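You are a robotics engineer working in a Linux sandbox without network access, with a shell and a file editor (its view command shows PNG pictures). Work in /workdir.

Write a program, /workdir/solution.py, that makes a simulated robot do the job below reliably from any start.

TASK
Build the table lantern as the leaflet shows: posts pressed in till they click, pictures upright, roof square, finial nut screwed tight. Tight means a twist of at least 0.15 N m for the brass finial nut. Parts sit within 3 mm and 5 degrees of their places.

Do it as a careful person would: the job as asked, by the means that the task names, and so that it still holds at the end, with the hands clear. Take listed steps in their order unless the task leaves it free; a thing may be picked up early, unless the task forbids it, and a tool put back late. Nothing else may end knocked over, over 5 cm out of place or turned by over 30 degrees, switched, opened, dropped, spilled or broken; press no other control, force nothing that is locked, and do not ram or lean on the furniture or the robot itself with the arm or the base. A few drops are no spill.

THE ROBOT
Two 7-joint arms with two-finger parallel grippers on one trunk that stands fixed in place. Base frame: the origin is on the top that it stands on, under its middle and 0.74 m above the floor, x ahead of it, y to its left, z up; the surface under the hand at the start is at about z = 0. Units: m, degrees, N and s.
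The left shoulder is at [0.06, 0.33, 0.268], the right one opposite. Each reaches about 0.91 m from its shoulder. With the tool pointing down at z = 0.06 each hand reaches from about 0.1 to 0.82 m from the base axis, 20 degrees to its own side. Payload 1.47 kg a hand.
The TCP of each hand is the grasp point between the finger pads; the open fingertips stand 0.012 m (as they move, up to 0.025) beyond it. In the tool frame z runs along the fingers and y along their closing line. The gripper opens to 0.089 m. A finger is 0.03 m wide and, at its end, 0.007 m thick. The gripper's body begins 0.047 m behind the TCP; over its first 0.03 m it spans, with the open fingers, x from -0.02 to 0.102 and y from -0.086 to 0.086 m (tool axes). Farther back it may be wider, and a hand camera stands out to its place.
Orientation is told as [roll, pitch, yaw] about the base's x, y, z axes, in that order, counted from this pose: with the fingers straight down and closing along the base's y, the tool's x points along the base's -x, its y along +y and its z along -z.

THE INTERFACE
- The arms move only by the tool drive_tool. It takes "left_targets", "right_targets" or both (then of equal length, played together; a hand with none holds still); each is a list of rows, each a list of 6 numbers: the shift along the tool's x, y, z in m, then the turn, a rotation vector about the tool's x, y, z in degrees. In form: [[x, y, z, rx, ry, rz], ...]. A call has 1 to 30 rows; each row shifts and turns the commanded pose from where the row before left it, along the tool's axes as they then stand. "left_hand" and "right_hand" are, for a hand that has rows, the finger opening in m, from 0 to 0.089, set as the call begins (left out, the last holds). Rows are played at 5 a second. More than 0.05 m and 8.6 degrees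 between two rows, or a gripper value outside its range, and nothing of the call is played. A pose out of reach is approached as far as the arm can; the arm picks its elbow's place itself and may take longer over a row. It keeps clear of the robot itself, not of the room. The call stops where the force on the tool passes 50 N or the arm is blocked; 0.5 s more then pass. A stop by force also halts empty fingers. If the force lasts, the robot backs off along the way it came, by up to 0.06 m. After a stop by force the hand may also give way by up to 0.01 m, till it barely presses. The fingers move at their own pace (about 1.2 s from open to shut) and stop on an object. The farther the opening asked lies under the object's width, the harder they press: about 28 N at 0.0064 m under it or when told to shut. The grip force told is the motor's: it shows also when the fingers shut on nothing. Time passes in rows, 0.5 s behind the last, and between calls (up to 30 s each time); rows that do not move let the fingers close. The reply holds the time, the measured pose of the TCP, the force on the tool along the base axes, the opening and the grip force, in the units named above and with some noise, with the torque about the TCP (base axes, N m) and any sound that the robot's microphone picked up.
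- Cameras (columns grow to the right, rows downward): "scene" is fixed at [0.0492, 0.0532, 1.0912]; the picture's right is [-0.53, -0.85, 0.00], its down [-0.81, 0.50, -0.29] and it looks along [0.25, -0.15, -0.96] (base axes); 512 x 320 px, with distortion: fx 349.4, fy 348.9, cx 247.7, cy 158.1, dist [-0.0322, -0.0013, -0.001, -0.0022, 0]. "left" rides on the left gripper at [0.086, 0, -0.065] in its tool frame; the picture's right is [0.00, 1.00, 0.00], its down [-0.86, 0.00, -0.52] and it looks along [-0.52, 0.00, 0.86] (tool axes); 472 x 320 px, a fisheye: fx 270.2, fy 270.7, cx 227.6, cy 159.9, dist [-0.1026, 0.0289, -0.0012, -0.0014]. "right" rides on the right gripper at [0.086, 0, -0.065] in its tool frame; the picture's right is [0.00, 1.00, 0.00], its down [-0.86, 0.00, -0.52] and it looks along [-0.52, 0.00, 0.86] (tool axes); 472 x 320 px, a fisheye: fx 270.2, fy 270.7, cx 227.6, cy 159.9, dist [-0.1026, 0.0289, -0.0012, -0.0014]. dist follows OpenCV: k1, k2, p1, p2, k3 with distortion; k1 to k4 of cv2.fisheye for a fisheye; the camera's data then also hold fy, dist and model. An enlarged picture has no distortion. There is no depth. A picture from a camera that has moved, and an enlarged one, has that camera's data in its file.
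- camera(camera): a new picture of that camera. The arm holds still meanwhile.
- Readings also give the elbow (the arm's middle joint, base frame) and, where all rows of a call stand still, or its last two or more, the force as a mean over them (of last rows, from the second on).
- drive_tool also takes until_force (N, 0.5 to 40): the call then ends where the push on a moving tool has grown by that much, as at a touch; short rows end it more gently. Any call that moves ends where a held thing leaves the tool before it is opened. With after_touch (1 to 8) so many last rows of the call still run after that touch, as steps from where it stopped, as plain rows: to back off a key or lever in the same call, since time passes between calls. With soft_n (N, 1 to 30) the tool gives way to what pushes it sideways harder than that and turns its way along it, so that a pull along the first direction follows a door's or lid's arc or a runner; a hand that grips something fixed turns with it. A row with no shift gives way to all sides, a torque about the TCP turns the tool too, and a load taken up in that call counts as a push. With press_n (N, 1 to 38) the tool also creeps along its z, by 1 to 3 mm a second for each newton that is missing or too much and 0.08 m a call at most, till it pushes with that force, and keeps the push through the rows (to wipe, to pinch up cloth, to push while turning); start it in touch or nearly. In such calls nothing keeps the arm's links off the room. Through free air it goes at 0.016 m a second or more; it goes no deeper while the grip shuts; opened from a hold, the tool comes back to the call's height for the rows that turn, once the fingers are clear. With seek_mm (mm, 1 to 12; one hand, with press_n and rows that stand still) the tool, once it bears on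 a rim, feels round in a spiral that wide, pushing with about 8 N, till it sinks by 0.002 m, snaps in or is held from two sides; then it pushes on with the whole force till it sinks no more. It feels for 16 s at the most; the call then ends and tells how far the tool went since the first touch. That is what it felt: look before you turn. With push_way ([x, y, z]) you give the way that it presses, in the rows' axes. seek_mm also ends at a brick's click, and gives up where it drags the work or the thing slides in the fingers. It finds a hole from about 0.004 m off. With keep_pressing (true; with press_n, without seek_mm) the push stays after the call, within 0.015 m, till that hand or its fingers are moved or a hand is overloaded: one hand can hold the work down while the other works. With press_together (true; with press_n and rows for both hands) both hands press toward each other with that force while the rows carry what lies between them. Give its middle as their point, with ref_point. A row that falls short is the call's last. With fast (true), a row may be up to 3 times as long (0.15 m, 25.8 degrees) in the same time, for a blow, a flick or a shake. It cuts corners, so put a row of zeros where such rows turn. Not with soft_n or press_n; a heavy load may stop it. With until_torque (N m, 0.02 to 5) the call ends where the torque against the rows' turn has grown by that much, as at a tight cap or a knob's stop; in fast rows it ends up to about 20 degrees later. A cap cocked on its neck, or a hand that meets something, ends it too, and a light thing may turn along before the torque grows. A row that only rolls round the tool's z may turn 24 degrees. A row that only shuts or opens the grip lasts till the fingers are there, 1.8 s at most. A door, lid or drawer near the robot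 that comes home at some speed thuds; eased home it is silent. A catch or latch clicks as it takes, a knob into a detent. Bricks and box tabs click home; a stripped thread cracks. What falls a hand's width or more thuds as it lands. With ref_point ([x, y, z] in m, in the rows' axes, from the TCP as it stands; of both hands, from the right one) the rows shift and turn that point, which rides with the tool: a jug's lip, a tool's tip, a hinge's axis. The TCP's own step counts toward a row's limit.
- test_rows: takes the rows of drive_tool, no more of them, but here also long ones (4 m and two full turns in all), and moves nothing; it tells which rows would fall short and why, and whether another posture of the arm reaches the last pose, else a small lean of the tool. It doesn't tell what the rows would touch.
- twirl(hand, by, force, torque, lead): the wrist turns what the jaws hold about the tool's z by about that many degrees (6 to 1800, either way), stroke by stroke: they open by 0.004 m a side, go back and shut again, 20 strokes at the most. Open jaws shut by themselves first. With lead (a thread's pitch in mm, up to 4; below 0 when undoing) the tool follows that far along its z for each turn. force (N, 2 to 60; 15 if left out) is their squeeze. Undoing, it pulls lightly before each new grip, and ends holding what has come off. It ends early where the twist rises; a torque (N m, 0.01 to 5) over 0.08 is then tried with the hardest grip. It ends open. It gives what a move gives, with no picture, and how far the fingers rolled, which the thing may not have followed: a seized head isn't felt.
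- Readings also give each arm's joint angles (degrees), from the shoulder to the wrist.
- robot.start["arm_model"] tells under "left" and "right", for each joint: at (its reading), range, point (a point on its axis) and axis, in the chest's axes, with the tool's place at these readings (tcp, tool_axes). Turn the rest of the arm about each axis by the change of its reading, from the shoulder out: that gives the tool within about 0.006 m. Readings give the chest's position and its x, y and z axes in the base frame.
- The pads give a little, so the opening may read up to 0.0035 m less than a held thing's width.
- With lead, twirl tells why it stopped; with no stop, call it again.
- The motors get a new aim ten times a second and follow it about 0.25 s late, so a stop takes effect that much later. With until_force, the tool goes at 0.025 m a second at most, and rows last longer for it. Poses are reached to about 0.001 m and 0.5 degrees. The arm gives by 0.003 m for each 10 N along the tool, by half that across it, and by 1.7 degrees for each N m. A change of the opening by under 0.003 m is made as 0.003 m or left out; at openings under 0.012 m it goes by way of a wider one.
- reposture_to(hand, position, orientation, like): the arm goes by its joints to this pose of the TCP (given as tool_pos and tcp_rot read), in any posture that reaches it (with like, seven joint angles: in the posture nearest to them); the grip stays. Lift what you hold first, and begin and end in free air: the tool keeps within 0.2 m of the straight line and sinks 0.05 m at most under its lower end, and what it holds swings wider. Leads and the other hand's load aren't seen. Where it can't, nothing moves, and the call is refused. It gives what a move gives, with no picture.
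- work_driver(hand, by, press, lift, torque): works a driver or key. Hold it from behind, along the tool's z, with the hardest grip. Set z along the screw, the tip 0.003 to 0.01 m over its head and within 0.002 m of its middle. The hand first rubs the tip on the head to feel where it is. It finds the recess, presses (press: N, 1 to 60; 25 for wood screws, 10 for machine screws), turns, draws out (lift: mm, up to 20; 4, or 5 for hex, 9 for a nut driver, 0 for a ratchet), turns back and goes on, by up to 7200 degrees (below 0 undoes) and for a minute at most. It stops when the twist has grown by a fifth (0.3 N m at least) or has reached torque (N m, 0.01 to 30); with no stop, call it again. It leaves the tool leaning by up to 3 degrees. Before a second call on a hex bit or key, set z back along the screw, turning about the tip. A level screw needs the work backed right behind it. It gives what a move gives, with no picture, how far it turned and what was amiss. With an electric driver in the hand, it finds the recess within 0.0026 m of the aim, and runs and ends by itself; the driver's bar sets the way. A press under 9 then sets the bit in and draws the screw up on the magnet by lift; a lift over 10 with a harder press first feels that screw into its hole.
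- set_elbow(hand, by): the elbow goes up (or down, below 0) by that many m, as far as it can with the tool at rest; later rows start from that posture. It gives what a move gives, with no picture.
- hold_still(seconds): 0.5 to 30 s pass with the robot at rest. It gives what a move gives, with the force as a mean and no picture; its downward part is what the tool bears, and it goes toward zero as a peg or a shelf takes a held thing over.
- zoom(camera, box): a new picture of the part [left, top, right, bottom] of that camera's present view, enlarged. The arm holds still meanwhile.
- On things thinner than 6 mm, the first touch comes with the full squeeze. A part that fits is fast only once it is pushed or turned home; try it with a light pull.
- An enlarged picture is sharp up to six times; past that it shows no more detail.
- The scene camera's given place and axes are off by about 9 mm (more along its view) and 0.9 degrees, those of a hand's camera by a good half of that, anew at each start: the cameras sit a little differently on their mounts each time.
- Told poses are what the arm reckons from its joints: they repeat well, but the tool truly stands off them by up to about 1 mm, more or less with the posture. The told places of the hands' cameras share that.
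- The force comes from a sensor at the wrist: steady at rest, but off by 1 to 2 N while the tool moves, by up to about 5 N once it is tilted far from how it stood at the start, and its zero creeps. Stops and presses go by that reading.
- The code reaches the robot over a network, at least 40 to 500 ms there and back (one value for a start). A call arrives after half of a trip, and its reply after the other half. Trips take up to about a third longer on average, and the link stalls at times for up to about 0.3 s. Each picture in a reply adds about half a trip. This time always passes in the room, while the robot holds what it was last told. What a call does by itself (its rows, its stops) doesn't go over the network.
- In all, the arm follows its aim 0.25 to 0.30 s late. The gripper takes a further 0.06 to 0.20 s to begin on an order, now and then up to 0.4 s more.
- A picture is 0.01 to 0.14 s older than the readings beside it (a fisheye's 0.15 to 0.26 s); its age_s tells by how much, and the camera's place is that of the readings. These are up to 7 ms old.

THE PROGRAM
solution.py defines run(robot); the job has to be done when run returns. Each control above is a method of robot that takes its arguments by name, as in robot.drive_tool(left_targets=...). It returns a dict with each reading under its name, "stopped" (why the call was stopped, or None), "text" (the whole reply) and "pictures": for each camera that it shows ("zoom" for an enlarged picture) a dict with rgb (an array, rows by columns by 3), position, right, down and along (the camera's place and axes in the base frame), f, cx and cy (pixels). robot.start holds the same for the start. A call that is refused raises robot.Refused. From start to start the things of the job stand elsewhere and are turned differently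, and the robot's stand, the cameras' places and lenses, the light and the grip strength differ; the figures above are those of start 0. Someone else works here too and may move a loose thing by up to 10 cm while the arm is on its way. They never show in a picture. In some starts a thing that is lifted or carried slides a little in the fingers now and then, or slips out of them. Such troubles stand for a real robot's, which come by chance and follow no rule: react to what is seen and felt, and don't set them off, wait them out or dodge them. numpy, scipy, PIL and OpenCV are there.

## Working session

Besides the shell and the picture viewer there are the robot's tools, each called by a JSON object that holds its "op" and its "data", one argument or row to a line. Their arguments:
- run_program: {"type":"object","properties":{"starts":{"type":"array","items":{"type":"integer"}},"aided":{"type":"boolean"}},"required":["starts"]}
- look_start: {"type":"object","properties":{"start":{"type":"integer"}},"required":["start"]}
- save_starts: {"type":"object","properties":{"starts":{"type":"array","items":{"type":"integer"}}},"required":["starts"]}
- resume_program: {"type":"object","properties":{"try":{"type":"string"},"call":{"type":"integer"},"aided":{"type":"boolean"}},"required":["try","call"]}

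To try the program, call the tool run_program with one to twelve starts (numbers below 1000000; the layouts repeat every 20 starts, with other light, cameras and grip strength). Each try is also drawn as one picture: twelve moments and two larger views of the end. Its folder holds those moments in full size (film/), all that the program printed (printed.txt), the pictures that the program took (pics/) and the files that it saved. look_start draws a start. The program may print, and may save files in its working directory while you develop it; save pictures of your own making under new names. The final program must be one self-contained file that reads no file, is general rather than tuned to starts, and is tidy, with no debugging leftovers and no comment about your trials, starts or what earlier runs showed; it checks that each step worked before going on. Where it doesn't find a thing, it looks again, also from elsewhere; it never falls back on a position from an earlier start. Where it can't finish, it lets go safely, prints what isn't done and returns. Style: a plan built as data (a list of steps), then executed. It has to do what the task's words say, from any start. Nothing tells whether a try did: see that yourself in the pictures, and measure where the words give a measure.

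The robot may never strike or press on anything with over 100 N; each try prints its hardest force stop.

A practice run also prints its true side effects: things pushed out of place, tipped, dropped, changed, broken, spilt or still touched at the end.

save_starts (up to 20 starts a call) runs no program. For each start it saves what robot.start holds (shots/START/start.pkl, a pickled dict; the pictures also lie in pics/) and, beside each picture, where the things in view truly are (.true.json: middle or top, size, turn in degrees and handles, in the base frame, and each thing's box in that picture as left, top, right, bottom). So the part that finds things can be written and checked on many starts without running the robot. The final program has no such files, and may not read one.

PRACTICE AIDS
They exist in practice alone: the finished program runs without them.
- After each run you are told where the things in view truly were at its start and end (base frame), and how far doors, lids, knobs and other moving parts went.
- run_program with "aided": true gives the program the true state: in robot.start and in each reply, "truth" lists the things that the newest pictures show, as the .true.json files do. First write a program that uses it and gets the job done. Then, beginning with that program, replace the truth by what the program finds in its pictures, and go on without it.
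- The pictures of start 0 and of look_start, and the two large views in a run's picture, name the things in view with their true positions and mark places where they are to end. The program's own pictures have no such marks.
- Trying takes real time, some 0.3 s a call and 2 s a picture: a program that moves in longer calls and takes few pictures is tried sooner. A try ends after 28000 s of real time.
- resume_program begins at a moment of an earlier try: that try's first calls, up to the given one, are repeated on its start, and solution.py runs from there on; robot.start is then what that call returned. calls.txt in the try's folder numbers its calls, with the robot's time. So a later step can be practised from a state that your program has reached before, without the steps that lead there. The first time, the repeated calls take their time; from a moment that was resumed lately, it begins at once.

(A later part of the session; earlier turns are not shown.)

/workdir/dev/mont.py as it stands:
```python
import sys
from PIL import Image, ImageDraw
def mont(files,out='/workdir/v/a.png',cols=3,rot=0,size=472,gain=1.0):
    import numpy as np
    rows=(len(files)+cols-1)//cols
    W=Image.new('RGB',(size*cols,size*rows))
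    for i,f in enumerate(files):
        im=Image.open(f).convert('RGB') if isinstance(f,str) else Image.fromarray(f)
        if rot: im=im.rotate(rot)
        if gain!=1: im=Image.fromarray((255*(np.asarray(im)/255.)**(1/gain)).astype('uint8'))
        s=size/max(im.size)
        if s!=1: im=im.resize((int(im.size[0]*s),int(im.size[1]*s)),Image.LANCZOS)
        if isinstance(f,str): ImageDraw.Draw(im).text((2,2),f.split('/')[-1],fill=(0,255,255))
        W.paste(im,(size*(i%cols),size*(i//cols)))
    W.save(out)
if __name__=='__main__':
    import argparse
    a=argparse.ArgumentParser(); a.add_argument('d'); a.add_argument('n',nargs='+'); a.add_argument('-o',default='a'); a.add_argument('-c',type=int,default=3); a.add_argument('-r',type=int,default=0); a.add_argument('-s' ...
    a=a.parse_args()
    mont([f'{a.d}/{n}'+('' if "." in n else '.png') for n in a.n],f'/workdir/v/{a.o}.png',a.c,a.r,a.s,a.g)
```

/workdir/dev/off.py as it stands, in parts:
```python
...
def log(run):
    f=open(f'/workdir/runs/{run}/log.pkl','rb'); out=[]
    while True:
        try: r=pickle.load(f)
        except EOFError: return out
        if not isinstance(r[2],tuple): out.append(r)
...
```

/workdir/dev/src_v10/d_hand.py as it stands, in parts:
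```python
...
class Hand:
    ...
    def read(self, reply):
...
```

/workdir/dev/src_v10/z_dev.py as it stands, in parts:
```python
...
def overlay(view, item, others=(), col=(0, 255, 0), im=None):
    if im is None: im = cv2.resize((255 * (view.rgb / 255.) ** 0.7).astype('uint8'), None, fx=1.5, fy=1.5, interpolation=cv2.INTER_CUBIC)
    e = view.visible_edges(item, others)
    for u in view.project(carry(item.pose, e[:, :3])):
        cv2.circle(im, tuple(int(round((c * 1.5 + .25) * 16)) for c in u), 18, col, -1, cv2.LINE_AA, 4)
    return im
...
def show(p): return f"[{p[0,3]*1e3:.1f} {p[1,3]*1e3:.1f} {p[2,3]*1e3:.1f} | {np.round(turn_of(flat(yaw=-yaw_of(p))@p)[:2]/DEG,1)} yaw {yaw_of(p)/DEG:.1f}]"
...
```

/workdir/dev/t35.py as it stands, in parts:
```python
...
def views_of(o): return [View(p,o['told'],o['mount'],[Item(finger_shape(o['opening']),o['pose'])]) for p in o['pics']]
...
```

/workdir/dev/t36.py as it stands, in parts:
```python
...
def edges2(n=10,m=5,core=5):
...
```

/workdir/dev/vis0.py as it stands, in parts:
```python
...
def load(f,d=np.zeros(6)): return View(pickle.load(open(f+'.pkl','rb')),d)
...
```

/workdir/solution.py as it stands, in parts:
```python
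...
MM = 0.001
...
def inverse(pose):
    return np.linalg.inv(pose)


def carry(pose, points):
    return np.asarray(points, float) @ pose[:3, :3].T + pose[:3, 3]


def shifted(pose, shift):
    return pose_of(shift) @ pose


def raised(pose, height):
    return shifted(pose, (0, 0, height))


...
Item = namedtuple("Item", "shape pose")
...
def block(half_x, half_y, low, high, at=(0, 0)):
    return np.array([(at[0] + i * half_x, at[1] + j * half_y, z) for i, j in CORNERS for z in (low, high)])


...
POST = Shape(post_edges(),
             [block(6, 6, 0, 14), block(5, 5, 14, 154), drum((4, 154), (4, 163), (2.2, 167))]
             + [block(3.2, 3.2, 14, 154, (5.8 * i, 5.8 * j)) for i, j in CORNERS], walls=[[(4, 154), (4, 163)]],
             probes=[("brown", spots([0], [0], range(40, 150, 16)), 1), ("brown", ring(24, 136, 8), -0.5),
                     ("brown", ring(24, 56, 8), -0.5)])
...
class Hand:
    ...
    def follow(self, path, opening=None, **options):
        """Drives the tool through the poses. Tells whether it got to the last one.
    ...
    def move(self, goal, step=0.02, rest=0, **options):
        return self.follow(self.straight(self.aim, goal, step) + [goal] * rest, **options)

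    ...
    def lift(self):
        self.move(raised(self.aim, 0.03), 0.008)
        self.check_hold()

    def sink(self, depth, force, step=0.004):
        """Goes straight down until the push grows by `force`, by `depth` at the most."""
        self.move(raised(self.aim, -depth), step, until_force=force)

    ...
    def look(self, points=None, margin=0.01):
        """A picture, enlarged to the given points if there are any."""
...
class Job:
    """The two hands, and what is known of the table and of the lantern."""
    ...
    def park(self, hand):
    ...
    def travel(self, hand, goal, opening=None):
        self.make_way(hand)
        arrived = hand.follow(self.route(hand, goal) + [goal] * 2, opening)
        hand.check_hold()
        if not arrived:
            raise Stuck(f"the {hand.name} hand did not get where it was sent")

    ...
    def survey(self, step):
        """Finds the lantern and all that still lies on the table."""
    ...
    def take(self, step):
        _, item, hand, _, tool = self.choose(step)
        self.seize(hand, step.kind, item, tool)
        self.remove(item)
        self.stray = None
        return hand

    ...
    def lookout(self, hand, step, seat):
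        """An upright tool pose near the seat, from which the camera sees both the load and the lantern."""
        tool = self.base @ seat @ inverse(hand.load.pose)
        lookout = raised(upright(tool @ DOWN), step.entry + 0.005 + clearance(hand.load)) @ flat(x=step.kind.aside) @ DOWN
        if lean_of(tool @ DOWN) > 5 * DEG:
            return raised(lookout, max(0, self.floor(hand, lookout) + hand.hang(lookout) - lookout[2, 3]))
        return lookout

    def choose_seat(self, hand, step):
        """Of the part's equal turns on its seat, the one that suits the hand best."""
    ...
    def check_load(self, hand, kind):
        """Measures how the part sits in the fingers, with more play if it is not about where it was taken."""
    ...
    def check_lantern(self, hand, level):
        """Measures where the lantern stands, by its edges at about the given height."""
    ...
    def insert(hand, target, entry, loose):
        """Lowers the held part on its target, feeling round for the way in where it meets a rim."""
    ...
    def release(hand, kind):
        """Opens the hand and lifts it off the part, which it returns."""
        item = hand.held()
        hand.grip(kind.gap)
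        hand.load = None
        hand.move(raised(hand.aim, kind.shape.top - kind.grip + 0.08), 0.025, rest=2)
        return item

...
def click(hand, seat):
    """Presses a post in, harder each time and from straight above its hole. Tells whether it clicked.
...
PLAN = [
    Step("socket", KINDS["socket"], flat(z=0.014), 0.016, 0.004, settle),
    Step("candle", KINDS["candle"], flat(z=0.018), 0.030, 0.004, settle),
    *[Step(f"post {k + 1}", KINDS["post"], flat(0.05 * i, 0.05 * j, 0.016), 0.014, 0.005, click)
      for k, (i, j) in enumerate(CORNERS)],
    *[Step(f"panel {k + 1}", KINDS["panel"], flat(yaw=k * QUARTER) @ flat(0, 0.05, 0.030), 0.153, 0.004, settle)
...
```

```bash
cd /workdir && python3 - <<'E'
exec(open('/workdir/dev/off.py').read())
L=log('042_start1006')
for n in (134,135):
    print(L[n][0],L[n][1]); 
    for t in L[n][2]['truth']:
        if 'post' in str(t).lower(): print('  ',t)
    p=L[n][2]['pictures']['zoom']; print(p['rgb'].shape,p['f'],p['cx'],p['cy'])
E
cat dev/t32.py; cat dev/m11.py
```

```text
zoom {'camera': 'left', 'box': [106, 45, 381, 320]}
   {'name': 'lantern post', 'centre': [0.43, 0.245, 0.092], 'size': [0.018, 0.018, 0.167], 'yaw': -90.0, 'tilt': 0, 'foot_top_z': [0.008, 0.175]}
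   {'name': 'lantern post', 'centre': [0.201, -0.054, 0.1], 'size': [0.018, 0.018, 0.167], 'yaw': -134.0, 'tilt': 0, 'foot_top_z': [0.016, 0.183]}
   {'name': 'lantern post', 'centre': [0.272, -0.123, 0.1], 'size': [0.018, 0.018, 0.167], 'yaw': -134.0, 'tilt': 0, 'foot_top_z': [0.016, 0.183]}
   {'name': 'lantern post', 'centre': [0.342, -0.052, 0.161], 'size': [0.018, 0.018, 0.167], 'yaw': -44.0, 'tilt': 0, 'foot_top_z': [0.077, 0.244]}
(472, 472, 3) 329.4 199.0 184.6
zoom {'camera': 'left', 'box': [209, 63, 355, 208]}
   {'name': 'lantern post', 'centre': [0.43, 0.245, 0.092], 'size': [0.018, 0.018, 0.167], 'yaw': -90.0, 'tilt': 0, 'foot_top_z': [0.008, 0.175]}
   {'name': 'lantern post', 'centre': [0.201, -0.054, 0.1], 'size': [0.018, 0.018, 0.167], 'yaw': -134.0, 'tilt': 0, 'foot_top_z': [0.016, 0.183]}
   {'name': 'lantern post', 'centre': [0.272, -0.123, 0.1], 'size': [0.018, 0.018, 0.167], 'yaw': -134.0, 'tilt': 0, 'foot_top_z': [0.016, 0.183]}
   {'name': 'lantern post', 'centre': [0.342, -0.052, 0.161], 'size': [0.018, 0.018, 0.167], 'yaw': -44.0, 'tilt': 0, 'foot_top_z': [0.077, 0.244]}
(472, 472, 3) 745.0 54.3 319.5
exec(open('/workdir/dev/off.py').read())
def undump(items): return [Item(globals()[s], p) for s, p in items]
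def job_of(run,name):
    L=log(run); st=pickle.load(open(f'/workdir/runs/{run}/states/{name}.pkl','rb'))
    job=Job(Fake(L[0][2])); job.base,job.lots,job.built=st['base'],{k:undump(v) for k,v in st['lots'].items()},undump(st['built'])
    job.stray=st.get('stray'); job.far,job.right=st['walls']; job.missing=st['missing']
    for h,d in zip(job.hands,st['hands']): h.mount,h.aim,h.pose=d['mount'],d['aim'],d['aim']
    return job,L
if __name__=='__main__':
    job,L=job_of('040_start311','s8'); step=PLAN[8]
    for it in job.lots['panels']:
        print(show(it.pose))
        if it.shape is PANEL:
            ob=job.obstacles([it.pose],.3,it)
            for tool,pen in job.tool_poses(step,it):
                print('   ',pen,[ (round(h.room(tool,.024,ob)*1e3,1), round(h.polar(tool)[3]/DEG)) for h in job.hands])

def run(robot):
    import os
    s = os.getcwd().split('start')[-1] if 'start' in os.getcwd() else None
    name, state = open('/workdir/dev/resume.txt').read().split()
    job = load_job(robot, name, state)
    steps = PLAN[len(job.built):]
    try:
        if state.startswith('r'): job.recover(steps[0], Lost('resumed'))
        for step in steps: job.carry_out(step)
        print('The lantern is built.')
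    except Trouble as t: print('Stopped', t)
    job.finish()
```

```bash
cd /workdir && cat > dev/m17.py <<'E'

# dataset: every post at the lookout with a whole view, a foot zoom and the lantern view; then taps off the hole and again
def _shots(job, hand, tag, out):
    held = hand.held().pose
    a = hand.look(carry(held, POST.points), 0.012)
    b = hand.look(carry(held, block(.009, .009, 0, .02)), 0.02)
    out.append(dict(tag=tag, hand=hand.name, pose=hand.pose, load=hand.load.pose, told=a.told, mount=hand.mount, opening=hand.opening,
                    pics=[dict(rgb=v.rgb, f=v.focal[0], cx=v.centre[0], cy=v.centre[1]) for v in (a, b)],
                    truth=[t for t in job.robot.last_truth if 'post' in t['name']], base=job.base))
    _pk.dump(out, open('feet.pkl', 'wb'))
    t = min(out[-1]['truth'], key=lambda t: np.linalg.norm(np.array(t['centre']) - carry(held, (0, 0, .0835))), default=None)
    print('SHOT', tag, t and (t['centre'], t['tilt']), np.round(carry(held, (0, 0, .0835)), 4))
def _run(robot):
    job = Job(robot); out = []
    for hand in job.hands[::-1]: job.park(hand)
    rng = np.random.default_rng(int(abs(robot.start['left_tool_pos'][0]) * 1e4))
    for k, step in enumerate(PLAN[2:6]):
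        job.tried = []
        for _ in range(3):
            try:
                while not job.surveyed: job.survey(step)
                hand = job.take(step); break
            except Lost: job.surveyed = False
        hand.lift(); seat = job.choose_seat(hand, step); lookout = job.lookout(hand, step, seat)
        job.travel(hand, lookout); _shots(job, hand, f'{k} fresh', out)
        job.check_load(hand, step.kind); job.check_lantern(hand, 0.03)
        if k in (1, 3):
            a = rng.uniform(0, 2 * np.pi); goal = shifted(job.base @ seat, .003 * np.array([np.cos(a), np.sin(a), 0])) @ inverse(hand.load.pose)
            for r in range(2):
                hand.move(raised(goal, .020), .01)
                for t in range(3):
                    hand.sink(.03, 4, .002 if k == 1 else .004); print('   tap', show(inverse(job.base @ seat) @ hand.held().pose)); hand.follow([raised(hand.aim, 3 * MM), raised(goal, .018)])
                job.travel(hand, lookout); _shots(job, hand, f'{k} tapped{r}', out)
            job.check_load(hand, step.kind); job.check_lantern(hand, 0.03)
        if not job.insert(hand, job.base @ seat, step.entry, step.loose): print('NOT IN', k); break
        print('CLICK', k, click(hand, job.base @ seat)); job.release(hand, step.kind); job.built.append(Item(POST, seat))
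E
python3 - <<'E'
import glob
parts=sorted(glob.glob('/workdir/dev/src/[a-y]_*.py'))
src=''.join(open(p).read() for p in parts)+open('/workdir/dev/src/z_dev.py').read()+open('/workdir/dev/m17.py').read()
compile(src,'s','exec'); open('/workdir/solution.py','w').write(src)
E
```

```text
(no output)
```

{"op": "run_program", "data": {
  "starts": [312,313,314,315,326,317,318,319],
  "aided": true
}}

```text
start 312: the program ran to its end; ended at 348 s after 174 calls; force stops 0; side effects: none; picture: runs/047_start312/film.png
truly, at the start (base frame, m): lantern base middle [0.273, -0.189, 0.015], turned 68.0 degrees; painted panel middle [0.252, -0.411, 0.076], turned -75.0 degrees; painted panel middle [0.295, -0.4, 0.076], turned -75.0 degrees; painted panel middle [0.341, -0.387, 0.076], turned -75.0 degrees; painted panel middle [0.387, -0.375, 0.076], turned -75.0 degrees; brass candle socket middle [0.102, -0.014, 0.017], turned -153.0 degrees; battery candle middle [0.318, 0.146, 0.04], turned 57.0 degrees; lantern top frame middle [0.111, -0.564, 0.036], turned -58.0 degrees; lantern roof middle [0.389, -0.627, 0.022], turned -142.0 degrees; lantern post middle [0.448, 0.081, 0.092], turned -90.0 degrees; lantern post middle [0.449, 0.031, 0.092], turned -90.0 degrees; lantern post middle [0.449, -0.019, 0.092], turned -90.0 degrees; lantern post middle [0.449, -0.069, 0.092], turned -90.0 degrees; brass finial nut middle [0.264, -0.036, 0.015], turned 27.0 degrees; panel holder middle [0.32, -0.393, 0.015], turned -75.0 degrees; post holder middle [0.449, 0.006, 0.011], turned -90.0 degrees
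truly, at the end (base frame, m): lantern base middle [0.273, -0.189, 0.015], turned 68.0 degrees; painted panel middle [0.252, -0.411, 0.076], turned -75.0 degrees; painted panel middle [0.295, -0.4, 0.076], turned -75.0 degrees; painted panel middle [0.341, -0.387, 0.076], turned -75.0 degrees; painted panel middle [0.387, -0.375, 0.076], turned -75.0 degrees; brass candle socket middle [0.102, -0.014, 0.017], turned -153.0 degrees; battery candle middle [0.318, 0.146, 0.04], turned 57.0 degrees; lantern top frame middle [0.111, -0.564, 0.036], turned -58.0 degrees; lantern roof middle [0.389, -0.627, 0.022], turned -142.0 degrees; lantern post middle [0.245, -0.124, 0.1], turned -111.0 degrees; lantern post middle [0.338, -0.161, 0.1], turned -111.0 degrees; lantern post middle [0.301, -0.254, 0.1], turned -111.0 degrees; lantern post middle [0.208, -0.217, 0.1], turned -112.0 degrees; brass finial nut middle [0.264, -0.036, 0.015], turned 27.0 degrees; post holder middle [0.449, 0.006, 0.011], turned -90.0 degrees; panel holder middle [0.32, -0.393, 0.015], turned -75.0 degrees
SHOT 0 fresh ([0.208, -0.217, 0.16], 0) [ 0.208  -0.2168  0.16  ]
CLICK 0 True
SHOT 1 fresh ([0.3, -0.255, 0.161], 0) [ 0.3003 -0.2541  0.1608]
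SHOT 1 tapped0 ([0.3, -0.254, 0.16], 1) [ 0.3    -0.254   0.1606]
SHOT 1 tapped1 ([0.3, -0.255, 0.161], 1) [ 0.2999 -0.2544  0.1607]
CLICK 1 True
SHOT 2 fresh ([0.338, -0.161, 0.161], 0) [ 0.3382 -0.1607  0.1609]
CLICK 2 True
SHOT 3 fresh ([0.245, -0.125, 0.161], 0) [ 0.2452 -0.1243  0.1608]
SHOT 3 tapped0 ([0.244, -0.126, 0.161], 1) [ 0.2444 -0.1254  0.1604]
SHOT 3 tapped1 ([0.244, -0.127, 0.161], 4) [ 0.2443 -0.1248  0.1605]
CLICK 3 True
cpu 51

start 313: the program ran to its end; ended at 339 s after 173 calls; force stops 0; side effects: none; picture: runs/047_start313/film.png
truly, at the start (base frame, m): lantern base middle [0.226, -0.057, 0.015], turned -175.0 degrees; painted panel middle [0.217, -0.273, 0.076], turned -81.0 degrees; painted panel middle [0.26, -0.266, 0.076], turned -81.0 degrees; painted panel middle [0.308, -0.259, 0.076], turned -81.0 degrees; painted panel middle [0.355, -0.252, 0.076], turned -81.0 degrees; brass candle socket middle [0.296, 0.298, 0.017], turned 127.0 degrees; battery candle middle [0.424, -0.066, 0.04], turned -119.0 degrees; lantern top frame middle [0.254, -0.456, 0.036], turned -114.0 degrees; lantern roof middle [0.528, -0.526, 0.022], turned 114.0 degrees; lantern post middle [0.39, 0.182, 0.092], turned -96.0 degrees; lantern post middle [0.385, 0.133, 0.092], turned -96.0 degrees; lantern post middle [0.38, 0.083, 0.092], turned -96.0 degrees; lantern post middle [0.375, 0.033, 0.092], turned -96.0 degrees; brass finial nut middle [0.217, 0.069, 0.015], turned -38.0 degrees; leaflet middle [0.593, -0.154, 0.133], turned -93.0 degrees; post holder middle [0.383, 0.108, 0.011], turned -96.0 degrees
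truly, at the end (base frame, m): lantern base middle [0.226, -0.057, 0.015], turned -175.0 degrees; painted panel middle [0.217, -0.273, 0.076], turned -81.0 degrees; painted panel middle [0.26, -0.266, 0.076], turned -81.0 degrees; painted panel middle [0.308, -0.259, 0.076], turned -81.0 degrees; painted panel middle [0.355, -0.252, 0.076], turned -81.0 degrees; brass candle socket middle [0.296, 0.298, 0.017], turned 127.0 degrees; battery candle middle [0.424, -0.066, 0.04], turned -119.0 degrees; lantern top frame middle [0.254, -0.456, 0.036], turned -114.0 degrees; lantern roof middle [0.528, -0.526, 0.022], turned 114.0 degrees; lantern post middle [0.172, -0.011, 0.1], turned -85.0 degrees; lantern post middle [0.28, -0.102, 0.1], turned -85.0 degrees; lantern post middle [0.181, -0.111, 0.1], turned -85.0 degrees; lantern post middle [0.272, -0.003, 0.1], turned -85.0 degrees; brass finial nut middle [0.217, 0.069, 0.015], turned -38.0 degrees; panel holder middle [0.286, -0.262, 0.015], turned -81.0 degrees; post holder middle [0.382, 0.108, 0.011], turned -96.0 degrees
SHOT 0 fresh ([0.272, -0.003, 0.161], 0) [ 0.271  -0.0023  0.1606]
CLICK 0 True
SHOT 1 fresh ([0.171, -0.012, 0.161], 0) [ 0.1711 -0.0109  0.161 ]
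SHOT 1 tapped0 ([0.172, -0.012, 0.161], 0) [ 0.1717 -0.012   0.1614]
SHOT 1 tapped1 ([0.171, -0.012, 0.161], 0) [ 0.1714 -0.0122  0.1614]
CLICK 1 True
SHOT 2 fresh ([0.181, -0.111, 0.16], 0) [ 0.1809 -0.1103  0.1598]
CLICK 2 True
SHOT 3 fresh ([0.28, -0.101, 0.16], 0) [ 0.2799 -0.1004  0.1599]
SHOT 3 tapped0 ([0.281, -0.101, 0.161], 2) [ 0.2806 -0.1003  0.1611]
SHOT 3 tapped1 ([0.281, -0.099, 0.161], 4) [ 0.2811 -0.1006  0.1615]
CLICK 3 True
cpu 51

start 314: the program ran to its end; ended at 377 s after 179 calls; force stops 0; side effects: none; picture: runs/047_start314/film.png
truly, at the start (base frame, m): lantern base middle [0.452, -0.005, 0.015], turned 178.0 degrees; painted panel middle [0.284, -0.16, 0.076], turned -109.0 degrees; painted panel middle [0.325, -0.174, 0.076], turned -109.0 degrees; painted panel middle [0.371, -0.19, 0.076], turned -109.0 degrees; painted panel middle [0.416, -0.206, 0.076], turned -109.0 degrees; brass candle socket middle [0.28, -0.045, 0.017], turned 81.0 degrees; battery candle middle [0.479, 0.199, 0.04], turned 133.0 degrees; lantern top frame middle [0.21, -0.386, 0.036], turned -109.0 degrees; lantern roof middle [0.584, -0.394, 0.022], turned 124.0 degrees; lantern post middle [0.33, 0.285, 0.092], turned -93.0 degrees; lantern post middle [0.327, 0.235, 0.092], turned -93.0 degrees; lantern post middle [0.324, 0.185, 0.092], turned -93.0 degrees; lantern post middle [0.321, 0.135, 0.092], turned -93.0 degrees; brass finial nut middle [0.297, 0.372, 0.015], turned -176.0 degrees; post holder middle [0.326, 0.21, 0.011], turned -93.0 degrees; leaflet middle [0.654, 0.0, 0.133], turned -90.0 degrees
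truly, at the end (base frame, m): lantern base middle [0.452, -0.005, 0.015], turned 178.0 degrees; painted panel middle [0.284, -0.16, 0.076], turned -109.0 degrees; painted panel middle [0.325, -0.174, 0.076], turned -109.0 degrees; painted panel middle [0.371, -0.19, 0.076], turned -109.0 degrees; painted panel middle [0.416, -0.206, 0.076], turned -109.0 degrees; brass candle socket middle [0.28, -0.045, 0.017], turned 81.0 degrees; battery candle middle [0.479, 0.199, 0.04], turned 133.0 degrees; lantern top frame middle [0.21, -0.386, 0.036], turned -109.0 degrees; lantern roof middle [0.584, -0.394, 0.022], turned 124.0 degrees; lantern post middle [0.504, 0.044, 0.1], turned -2.0 degrees; lantern post middle [0.404, 0.047, 0.1], turned 88.0 degrees; lantern post middle [0.501, -0.056, 0.1], turned -92.0 degrees; lantern post middle [0.401, -0.053, 0.1], turned -91.0 degrees; brass finial nut middle [0.297, 0.372, 0.015], turned -176.0 degrees; leaflet middle [0.654, 0.0, 0.133], turned -90.0 degrees; post holder middle [0.326, 0.21, 0.011], turned -93.0 degrees
SHOT 0 fresh ([0.401, -0.053, 0.16], 0) [ 0.4012 -0.0529  0.1606]
CLICK 0 True
SHOT 1 fresh ([0.501, -0.055, 0.16], 0) [ 0.5015 -0.0549  0.1604]
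SHOT 1 tapped0 ([0.501, -0.055, 0.161], 1) [ 0.5011 -0.0558  0.1606]
SHOT 1 tapped1 ([0.501, -0.055, 0.16], 1) [ 0.5009 -0.0558  0.1592]
CLICK 1 True
SHOT 2 fresh ([0.504, 0.043, 0.158], 0) [0.5044 0.0436 0.16  ]
CLICK 2 True
SHOT 3 fresh ([0.404, 0.046, 0.16], 0) [0.4038 0.0464 0.1601]
SHOT 3 tapped0 ([0.404, 0.047, 0.158], 1) [0.4039 0.0462 0.1608]
SHOT 3 tapped1 ([0.403, 0.047, 0.158], 3) [0.4039 0.0465 0.1608]
CLICK 3 True
cpu 50

start 315: the program ran to its end; ended at 319 s after 171 calls; force stops 0; side effects: none; picture: runs/047_start315/film.png
truly, at the start (base frame, m): lantern base middle [0.256, -0.096, 0.015], turned 179.0 degrees; painted panel middle [0.216, -0.285, 0.076], turned -74.0 degrees; painted panel middle [0.258, -0.274, 0.076], turned -74.0 degrees; painted panel middle [0.304, -0.261, 0.076], turned -74.0 degrees; painted panel middle [0.35, -0.248, 0.076], turned -74.0 degrees; brass candle socket middle [0.206, 0.062, 0.017], turned -147.0 degrees; battery candle middle [0.447, -0.207, 0.04], turned 0.0 degrees; lantern top frame middle [0.236, -0.46, 0.036], turned -83.0 degrees; lantern roof middle [0.447, -0.622, 0.022], turned 135.0 degrees; lantern post middle [0.431, 0.186, 0.092], turned -128.0 degrees; lantern post middle [0.4, 0.147, 0.092], turned -128.0 degrees; lantern post middle [0.37, 0.107, 0.092], turned -128.0 degrees; lantern post middle [0.339, 0.068, 0.092], turned -128.0 degrees; brass finial nut middle [0.202, 0.214, 0.015], turned -105.0 degrees; post holder middle [0.385, 0.127, 0.011], turned -128.0 degrees; leaflet middle [0.615, -0.127, 0.133], turned -85.0 degrees
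truly, at the end (base frame, m): lantern base middle [0.258, -0.096, 0.015], turned 180.0 degrees; painted panel middle [0.216, -0.285, 0.076], turned -74.0 degrees; painted panel middle [0.258, -0.274, 0.076], turned -74.0 degrees; painted panel middle [0.304, -0.261, 0.076], turned -74.0 degrees; painted panel middle [0.35, -0.248, 0.076], turned -74.0 degrees; brass candle socket middle [0.206, 0.062, 0.017], turned -147.0 degrees; battery candle middle [0.447, -0.207, 0.04], turned 0.0 degrees; lantern top frame middle [0.236, -0.46, 0.036], turned -83.0 degrees; lantern roof middle [0.447, -0.622, 0.022], turned 135.0 degrees; lantern post middle [0.208, -0.046, 0.1], turned 180.0 degrees; lantern post middle [0.308, -0.147, 0.1], turned 180.0 degrees; lantern post middle [0.208, -0.146, 0.1], turned -180.0 degrees; lantern post middle [0.308, -0.047, 0.1], turned -90.0 degrees; brass finial nut middle [0.202, 0.214, 0.015], turned -105.0 degrees; panel holder middle [0.283, -0.267, 0.015], turned -74.0 degrees; leaflet middle [0.615, -0.127, 0.133], turned -85.0 degrees
SHOT 0 fresh ([0.307, -0.047, 0.161], 1) [ 0.3056 -0.0476  0.1613]
CLICK 0 True
SHOT 1 fresh ([0.204, -0.045, 0.161], 0) [ 0.2054 -0.0453  0.1609]
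SHOT 1 tapped0 ([0.204, -0.046, 0.161], 1) [ 0.2054 -0.0462  0.1604]
SHOT 1 tapped1 ([0.204, -0.045, 0.161], 2) [ 0.2051 -0.0464  0.1603]
CLICK 1 True
SHOT 2 fresh ([0.206, -0.146, 0.16], 0) [ 0.2056 -0.1463  0.1601]
CLICK 2 True
SHOT 3 fresh ([0.307, -0.148, 0.161], 0) [ 0.3057 -0.1481  0.1608]
SHOT 3 tapped0 ([0.305, -0.147, 0.16], 1) [ 0.3052 -0.1469  0.1603]
SHOT 3 tapped1 ([0.305, -0.147, 0.161], 2) [ 0.3053 -0.1479  0.1605]
CLICK 3 True
cpu 51

start 326: the program ran to its end; ended at 296 s after 168 calls; force stops 0; side effects: none; picture: runs/047_start326/film.png
truly, at the start (base frame, m): lantern base middle [0.271, -0.053, 0.015], turned 136.0 degrees; painted panel middle [0.188, -0.253, 0.076], turned -82.0 degrees; painted panel middle [0.232, -0.247, 0.076], turned -82.0 degrees; painted panel middle [0.279, -0.24, 0.076], turned -82.0 degrees; painted panel middle [0.327, -0.233, 0.076], turned -82.0 degrees; brass candle socket middle [0.513, 0.253, 0.017], turned -6.0 degrees; battery candle middle [0.296, 0.092, 0.04], turned 105.0 degrees; lantern top frame middle [0.326, -0.456, 0.036], turned 74.0 degrees; lantern roof middle [0.546, -0.442, 0.022], turned -108.0 degrees; lantern post middle [0.43, 0.245, 0.092], turned -90.0 degrees; lantern post middle [0.43, 0.195, 0.092], turned -90.0 degrees; lantern post middle [0.43, 0.145, 0.092], turned -90.0 degrees; lantern post middle [0.43, 0.095, 0.092], turned -90.0 degrees; brass finial nut middle [0.292, 0.209, 0.015], turned -143.0 degrees; leaflet middle [0.623, -0.06, 0.133], turned -93.0 degrees; post holder middle [0.43, 0.17, 0.011], turned -90.0 degrees
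truly, at the end (base frame, m): lantern base middle [0.271, -0.053, 0.015], turned 136.0 degrees; painted panel middle [0.188, -0.253, 0.076], turned -82.0 degrees; painted panel middle [0.232, -0.247, 0.076], turned -82.0 degrees; painted panel middle [0.279, -0.24, 0.076], turned -82.0 degrees; painted panel middle [0.327, -0.233, 0.076], turned -82.0 degrees; brass candle socket middle [0.513, 0.253, 0.017], turned -6.0 degrees; battery candle middle [0.296, 0.092, 0.04], turned 105.0 degrees; lantern top frame middle [0.326, -0.456, 0.036], turned 74.0 degrees; lantern roof middle [0.546, -0.442, 0.022], turned -108.0 degrees; lantern post middle [0.27, 0.018, 0.1], turned -134.0 degrees; lantern post middle [0.201, -0.054, 0.1], turned -134.0 degrees; lantern post middle [0.342, -0.052, 0.1], turned -44.0 degrees; lantern post middle [0.272, -0.123, 0.1], turned -134.0 degrees; brass finial nut middle [0.292, 0.209, 0.015], turned -143.0 degrees; panel holder middle [0.257, -0.243, 0.015], turned -82.0 degrees; leaflet middle [0.623, -0.06, 0.133], turned -93.0 degrees
SHOT 0 fresh ([0.27, 0.018, 0.161], 0) [0.2708 0.0186 0.1604]
CLICK 0 True
SHOT 1 fresh ([0.201, -0.054, 0.16], 1) [ 0.2018 -0.0536  0.1604]
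SHOT 1 tapped0 ([0.201, -0.054, 0.161], 1) [ 0.2021 -0.0547  0.1623]
SHOT 1 tapped1 ([0.202, -0.054, 0.161], 0) [ 0.2027 -0.0548  0.1625]
CLICK 1 True
SHOT 2 fresh ([0.273, -0.124, 0.159], 0) [ 0.2734 -0.1234  0.161 ]
CLICK 2 True
SHOT 3 fresh ([0.343, -0.052, 0.156], 0) [ 0.342  -0.0517  0.161 ]
SHOT 3 tapped0 ([0.342, -0.051, 0.156], 3) [ 0.3426 -0.0513  0.1568]
SHOT 3 tapped1 ([0.341, -0.05, 0.156], 6) [ 0.3426 -0.0513  0.1566]
CLICK 3 True
cpu 54

start 317: the program ran to its end; ended at 292 s after 179 calls; force stops 0; side effects: none; picture: runs/047_start317/film.png
truly, at the start (base frame, m): lantern base middle [0.242, -0.244, 0.015], turned 180.0 degrees; painted panel middle [0.28, -0.39, 0.076], turned -90.0 degrees; painted panel middle [0.324, -0.39, 0.076], turned -90.0 degrees; painted panel middle [0.372, -0.39, 0.076], turned -90.0 degrees; painted panel middle [0.42, -0.39, 0.076], turned -90.0 degrees; brass candle socket middle [0.292, -0.079, 0.017], turned 23.0 degrees; battery candle middle [0.262, 0.013, 0.04], turned -139.0 degrees; lantern top frame middle [0.123, -0.484, 0.036], turned -62.0 degrees; lantern roof middle [0.432, -0.632, 0.022], turned 143.0 degrees; lantern post middle [0.454, 0.077, 0.092], turned -84.0 degrees; lantern post middle [0.46, 0.027, 0.092], turned -84.0 degrees; lantern post middle [0.465, -0.023, 0.092], turned -84.0 degrees; lantern post middle [0.471, -0.072, 0.092], turned -84.0 degrees; brass finial nut middle [0.406, -0.174, 0.015], turned 116.0 degrees; panel holder middle [0.35, -0.39, 0.015], turned -90.0 degrees; post holder middle [0.462, 0.002, 0.011], turned -84.0 degrees
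truly, at the end (base frame, m): lantern base middle [0.242, -0.244, 0.015], turned -180.0 degrees; painted panel middle [0.28, -0.39, 0.076], turned -90.0 degrees; painted panel middle [0.324, -0.39, 0.076], turned -90.0 degrees; painted panel middle [0.372, -0.39, 0.076], turned -90.0 degrees; painted panel middle [0.42, -0.39, 0.076], turned -90.0 degrees; brass candle socket middle [0.292, -0.079, 0.017], turned 23.0 degrees; battery candle middle [0.262, 0.013, 0.04], turned -139.0 degrees; lantern top frame middle [0.123, -0.484, 0.036], turned -62.0 degrees; lantern roof middle [0.432, -0.632, 0.022], turned 143.0 degrees; lantern post middle [0.192, -0.294, 0.1], turned 90.0 degrees; lantern post middle [0.192, -0.194, 0.1], turned -90.0 degrees; lantern post middle [0.292, -0.194, 0.1], turned -90.0 degrees; lantern post middle [0.292, -0.294, 0.1], turned -90.0 degrees; brass finial nut middle [0.406, -0.174, 0.015], turned 116.0 degrees; panel holder middle [0.35, -0.39, 0.015], turned -90.0 degrees; red tape gun middle [0.284, 0.784, 0.029], turned 10.0 degrees
SHOT 0 fresh ([0.291, -0.293, 0.161], 0) [ 0.2913 -0.294   0.1602]
CLICK 0 True
SHOT 1 fresh ([0.292, -0.194, 0.162], 0) [ 0.2919 -0.1943  0.1608]
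SHOT 1 tapped0 ([0.291, -0.194, 0.161], 1) [ 0.2909 -0.1937  0.1615]
SHOT 1 tapped1 ([0.291, -0.194, 0.161], 2) [ 0.2908 -0.1931  0.1617]
CLICK 1 True
SHOT 2 fresh ([0.192, -0.193, 0.161], 0) [ 0.1922 -0.1937  0.16  ]
CLICK 2 True
SHOT 3 fresh ([0.192, -0.294, 0.162], 1) [ 0.192  -0.2937  0.1604]
SHOT 3 tapped0 ([0.192, -0.294, 0.162], 1) [ 0.193  -0.2947  0.1624]
SHOT 3 tapped1 ([0.191, -0.294, 0.162], 1) [ 0.1925 -0.2948  0.1623]
CLICK 3 True
cpu 53

start 318: the program ran to its end; ended at 297 s after 169 calls; force stops 0; side effects: none; picture: runs/047_start318/film.png
truly, at the start (base frame, m): lantern base middle [0.321, -0.126, 0.015], turned 98.0 degrees; painted panel middle [0.28, -0.29, 0.076], turned -90.0 degrees; painted panel middle [0.324, -0.29, 0.076], turned -90.0 degrees; painted panel middle [0.372, -0.29, 0.076], turned -90.0 degrees; painted panel middle [0.42, -0.29, 0.076], turned -90.0 degrees; brass candle socket middle [0.516, 0.229, 0.017], turned 120.0 degrees; battery candle middle [0.221, 0.005, 0.04], turned 142.0 degrees; lantern top frame middle [0.248, -0.471, 0.036], turned 65.0 degrees; lantern roof middle [0.526, -0.555, 0.022], turned -82.0 degrees; lantern post middle [0.374, 0.226, 0.092], turned -77.0 degrees; lantern post middle [0.385, 0.177, 0.092], turned -77.0 degrees; lantern post middle [0.396, 0.129, 0.092], turned -77.0 degrees; lantern post middle [0.407, 0.08, 0.092], turned -77.0 degrees; brass finial nut middle [0.28, 0.105, 0.015], turned -81.0 degrees; post holder middle [0.39, 0.153, 0.011], turned -77.0 degrees; panel holder middle [0.35, -0.29, 0.015], turned -90.0 degrees
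truly, at the end (base frame, m): lantern base middle [0.322, -0.125, 0.015], turned 98.0 degrees; painted panel middle [0.28, -0.29, 0.076], turned -90.0 degrees; painted panel middle [0.324, -0.29, 0.076], turned -90.0 degrees; painted panel middle [0.372, -0.29, 0.076], turned -90.0 degrees; painted panel middle [0.42, -0.29, 0.076], turned -90.0 degrees; brass candle socket middle [0.516, 0.229, 0.017], turned 120.0 degrees; battery candle middle [0.221, 0.005, 0.04], turned 142.0 degrees; lantern top frame middle [0.248, -0.471, 0.036], turned 65.0 degrees; lantern roof middle [0.526, -0.555, 0.022], turned -82.0 degrees; lantern post middle [0.364, -0.069, 0.1], turned -172.0 degrees; lantern post middle [0.265, -0.083, 0.1], turned -171.0 degrees; lantern post middle [0.378, -0.168, 0.1], turned -82.0 degrees; lantern post middle [0.279, -0.182, 0.1], turned -82.0 degrees; brass finial nut middle [0.28, 0.105, 0.015], turned -81.0 degrees; panel holder middle [0.35, -0.29, 0.015], turned -90.0 degrees; post holder middle [0.39, 0.153, 0.011], turned -77.0 degrees
SHOT 0 fresh ([0.279, -0.183, 0.161], 1) [ 0.2789 -0.1828  0.1603]
CLICK 0 True
SHOT 1 fresh ([0.378, -0.168, 0.161], 0) [ 0.3779 -0.1678  0.1604]
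SHOT 1 tapped0 ([0.378, -0.168, 0.161], 0) [ 0.3772 -0.168   0.1608]
SHOT 1 tapped1 ([0.378, -0.168, 0.161], 0) [ 0.3773 -0.1679  0.1617]
CLICK 1 True
SHOT 2 fresh ([0.363, -0.069, 0.161], 1) [ 0.3631 -0.0687  0.1607]
CLICK 2 True
SHOT 3 fresh ([0.266, -0.083, 0.162], 0) [ 0.266  -0.0833  0.1612]
SHOT 3 tapped0 ([0.265, -0.084, 0.161], 1) [ 0.2658 -0.0842  0.1609]
SHOT 3 tapped1 ([0.265, -0.083, 0.161], 1) [ 0.2658 -0.0836  0.1608]
CLICK 3 True
cpu 51

start 319: the program ran to its end; ended at 315 s after 171 calls; force stops 0; side effects: none; picture: runs/047_start319/film.png
truly, at the start (base frame, m): lantern base middle [0.361, -0.115, 0.015], turned -21.0 degrees; painted panel middle [0.2, -0.326, 0.076], turned -89.0 degrees; painted panel middle [0.244, -0.325, 0.076], turned -89.0 degrees; painted panel middle [0.292, -0.325, 0.076], turned -89.0 degrees; painted panel middle [0.34, -0.324, 0.076], turned -89.0 degrees; brass candle socket middle [0.152, -0.045, 0.017], turned 165.0 degrees; battery candle middle [0.298, 0.156, 0.04], turned -105.0 degrees; lantern top frame middle [0.214, -0.532, 0.036], turned 96.0 degrees; lantern roof middle [0.519, -0.39, 0.022], turned 95.0 degrees; lantern post middle [0.425, 0.226, 0.092], turned -92.0 degrees; lantern post middle [0.423, 0.176, 0.092], turned -92.0 degrees; lantern post middle [0.421, 0.126, 0.092], turned -92.0 degrees; lantern post middle [0.419, 0.076, 0.092], turned -92.0 degrees; brass finial nut middle [0.328, 0.09, 0.015], turned 175.0 degrees; post holder middle [0.422, 0.151, 0.011], turned -92.0 degrees; leaflet middle [0.614, -0.039, 0.133], turned -85.0 degrees
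truly, at the end (base frame, m): lantern base middle [0.362, -0.115, 0.015], turned -21.0 degrees; painted panel middle [0.2, -0.326, 0.076], turned -89.0 degrees; painted panel middle [0.244, -0.325, 0.076], turned -89.0 degrees; painted panel middle [0.292, -0.325, 0.076], turned -89.0 degrees; painted panel middle [0.34, -0.324, 0.076], turned -89.0 degrees; brass candle socket middle [0.152, -0.045, 0.017], turned 165.0 degrees; battery candle middle [0.298, 0.156, 0.04], turned -105.0 degrees; lantern top frame middle [0.214, -0.532, 0.036], turned 96.0 degrees; lantern roof middle [0.519, -0.39, 0.022], turned 95.0 degrees; lantern post middle [0.297, -0.143, 0.1], turned -111.0 degrees; lantern post middle [0.39, -0.18, 0.1], turned -111.0 degrees; lantern post middle [0.333, -0.05, 0.1], turned -111.0 degrees; lantern post middle [0.426, -0.086, 0.1], turned -111.0 degrees; brass finial nut middle [0.328, 0.09, 0.015], turned 175.0 degrees; panel holder middle [0.27, -0.325, 0.015], turned -89.0 degrees; leaflet middle [0.614, -0.039, 0.133], turned -85.0 degrees
SHOT 0 fresh ([0.425, -0.085, 0.161], 0) [ 0.4248 -0.0861  0.1607]
CLICK 0 True
SHOT 1 fresh ([0.332, -0.051, 0.16], 0) [ 0.3313 -0.0519  0.1608]
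SHOT 1 tapped0 ([0.332, -0.051, 0.159], 0) [ 0.3323 -0.0503  0.1594]
SHOT 1 tapped1 ([0.331, -0.051, 0.16], 1) [ 0.3318 -0.0502  0.1598]
CLICK 1 True
SHOT 2 fresh ([0.298, -0.145, 0.16], 0) [ 0.2981 -0.1447  0.1597]
CLICK 2 True
SHOT 3 fresh ([0.386, -0.192, 0.307], 15) [ 0.3864 -0.1923  0.3069]
SHOT 3 tapped0 ([0.386, -0.192, 0.306], 14) [ 0.3857 -0.1927  0.308 ]
SHOT 3 tapped1 ([0.387, -0.191, 0.306], 14) [ 0.3863 -0.1921  0.3074]
CLICK 3 True
cpu 49
```

```bash
cd /workdir && cp runs/041_start1000/solution.py solution.py; cat > dev/t38.py <<'E'
exec(open('/workdir/dev/t36.py').read().split("if __name__=='__main__':\n    R")[0])
def feet(pat='047_*'):
    for f in sorted(glob.glob(f'/workdir/runs/{pat}/feet.pkl')):
        for o in pickle.load(open(f,'rb')):
            o['run']=f.split('/')[-2]; yield o
if __name__=='__main__':
    POST.edges=edges2(); ims=[]
    for o in feet():
        if o['tag'] in ('0 fresh','3 tapped1'):
            v=views_of(o)[1]; v.in_front=[]
            ims.append(overlay(v,Item(POST,o['pose']@o['load']),k=1)[90:390,90:390])
    mont(ims,cols=4,size=330)
E
python3 dev/t38.py; cat dev/mont.py
```

```text
import sys
from PIL import Image, ImageDraw
def mont(files,out='/workdir/v/a.png',cols=3,rot=0,size=472,gain=1.0):
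    import numpy as np
    rows=(len(files)+cols-1)//cols
    W=Image.new('RGB',(size*cols,size*rows))
    for i,f in enumerate(files):
        im=Image.open(f).convert('RGB') if isinstance(f,str) else Image.fromarray(f)
        if rot: im=im.rotate(rot)
        if gain!=1: im=Image.fromarray((255*(np.asarray(im)/255.)**(1/gain)).astype('uint8'))
        s=size/max(im.size)
        if s!=1: im=im.resize((int(im.size[0]*s),int(im.size[1]*s)),Image.LANCZOS)
        if isinstance(f,str): ImageDraw.Draw(im).text((2,2),f.split('/')[-1],fill=(0,255,255))
        W.paste(im,(size*(i%cols),size*(i//cols)))
    W.save(out)
if __name__=='__main__':
    import argparse
    a=argparse.ArgumentParser(); a.add_argument('d'); a.add_argument('n',nargs='+'); a.add_argument('-o',default='a'); a.add_argument('-c',type=int,default=3); a.add_argument('-r',type=int,default=0); a.add_argument('-s',type=int,default=472); a.add_argument('-g',type=float,default=1)
    a=a.parse_args()
    mont([f'{a.d}/{n}'+('' if "." in n else '.png') for n in a.n],f'/workdir/v/{a.o}.png',a.c,a.r,a.s,a.g)
```

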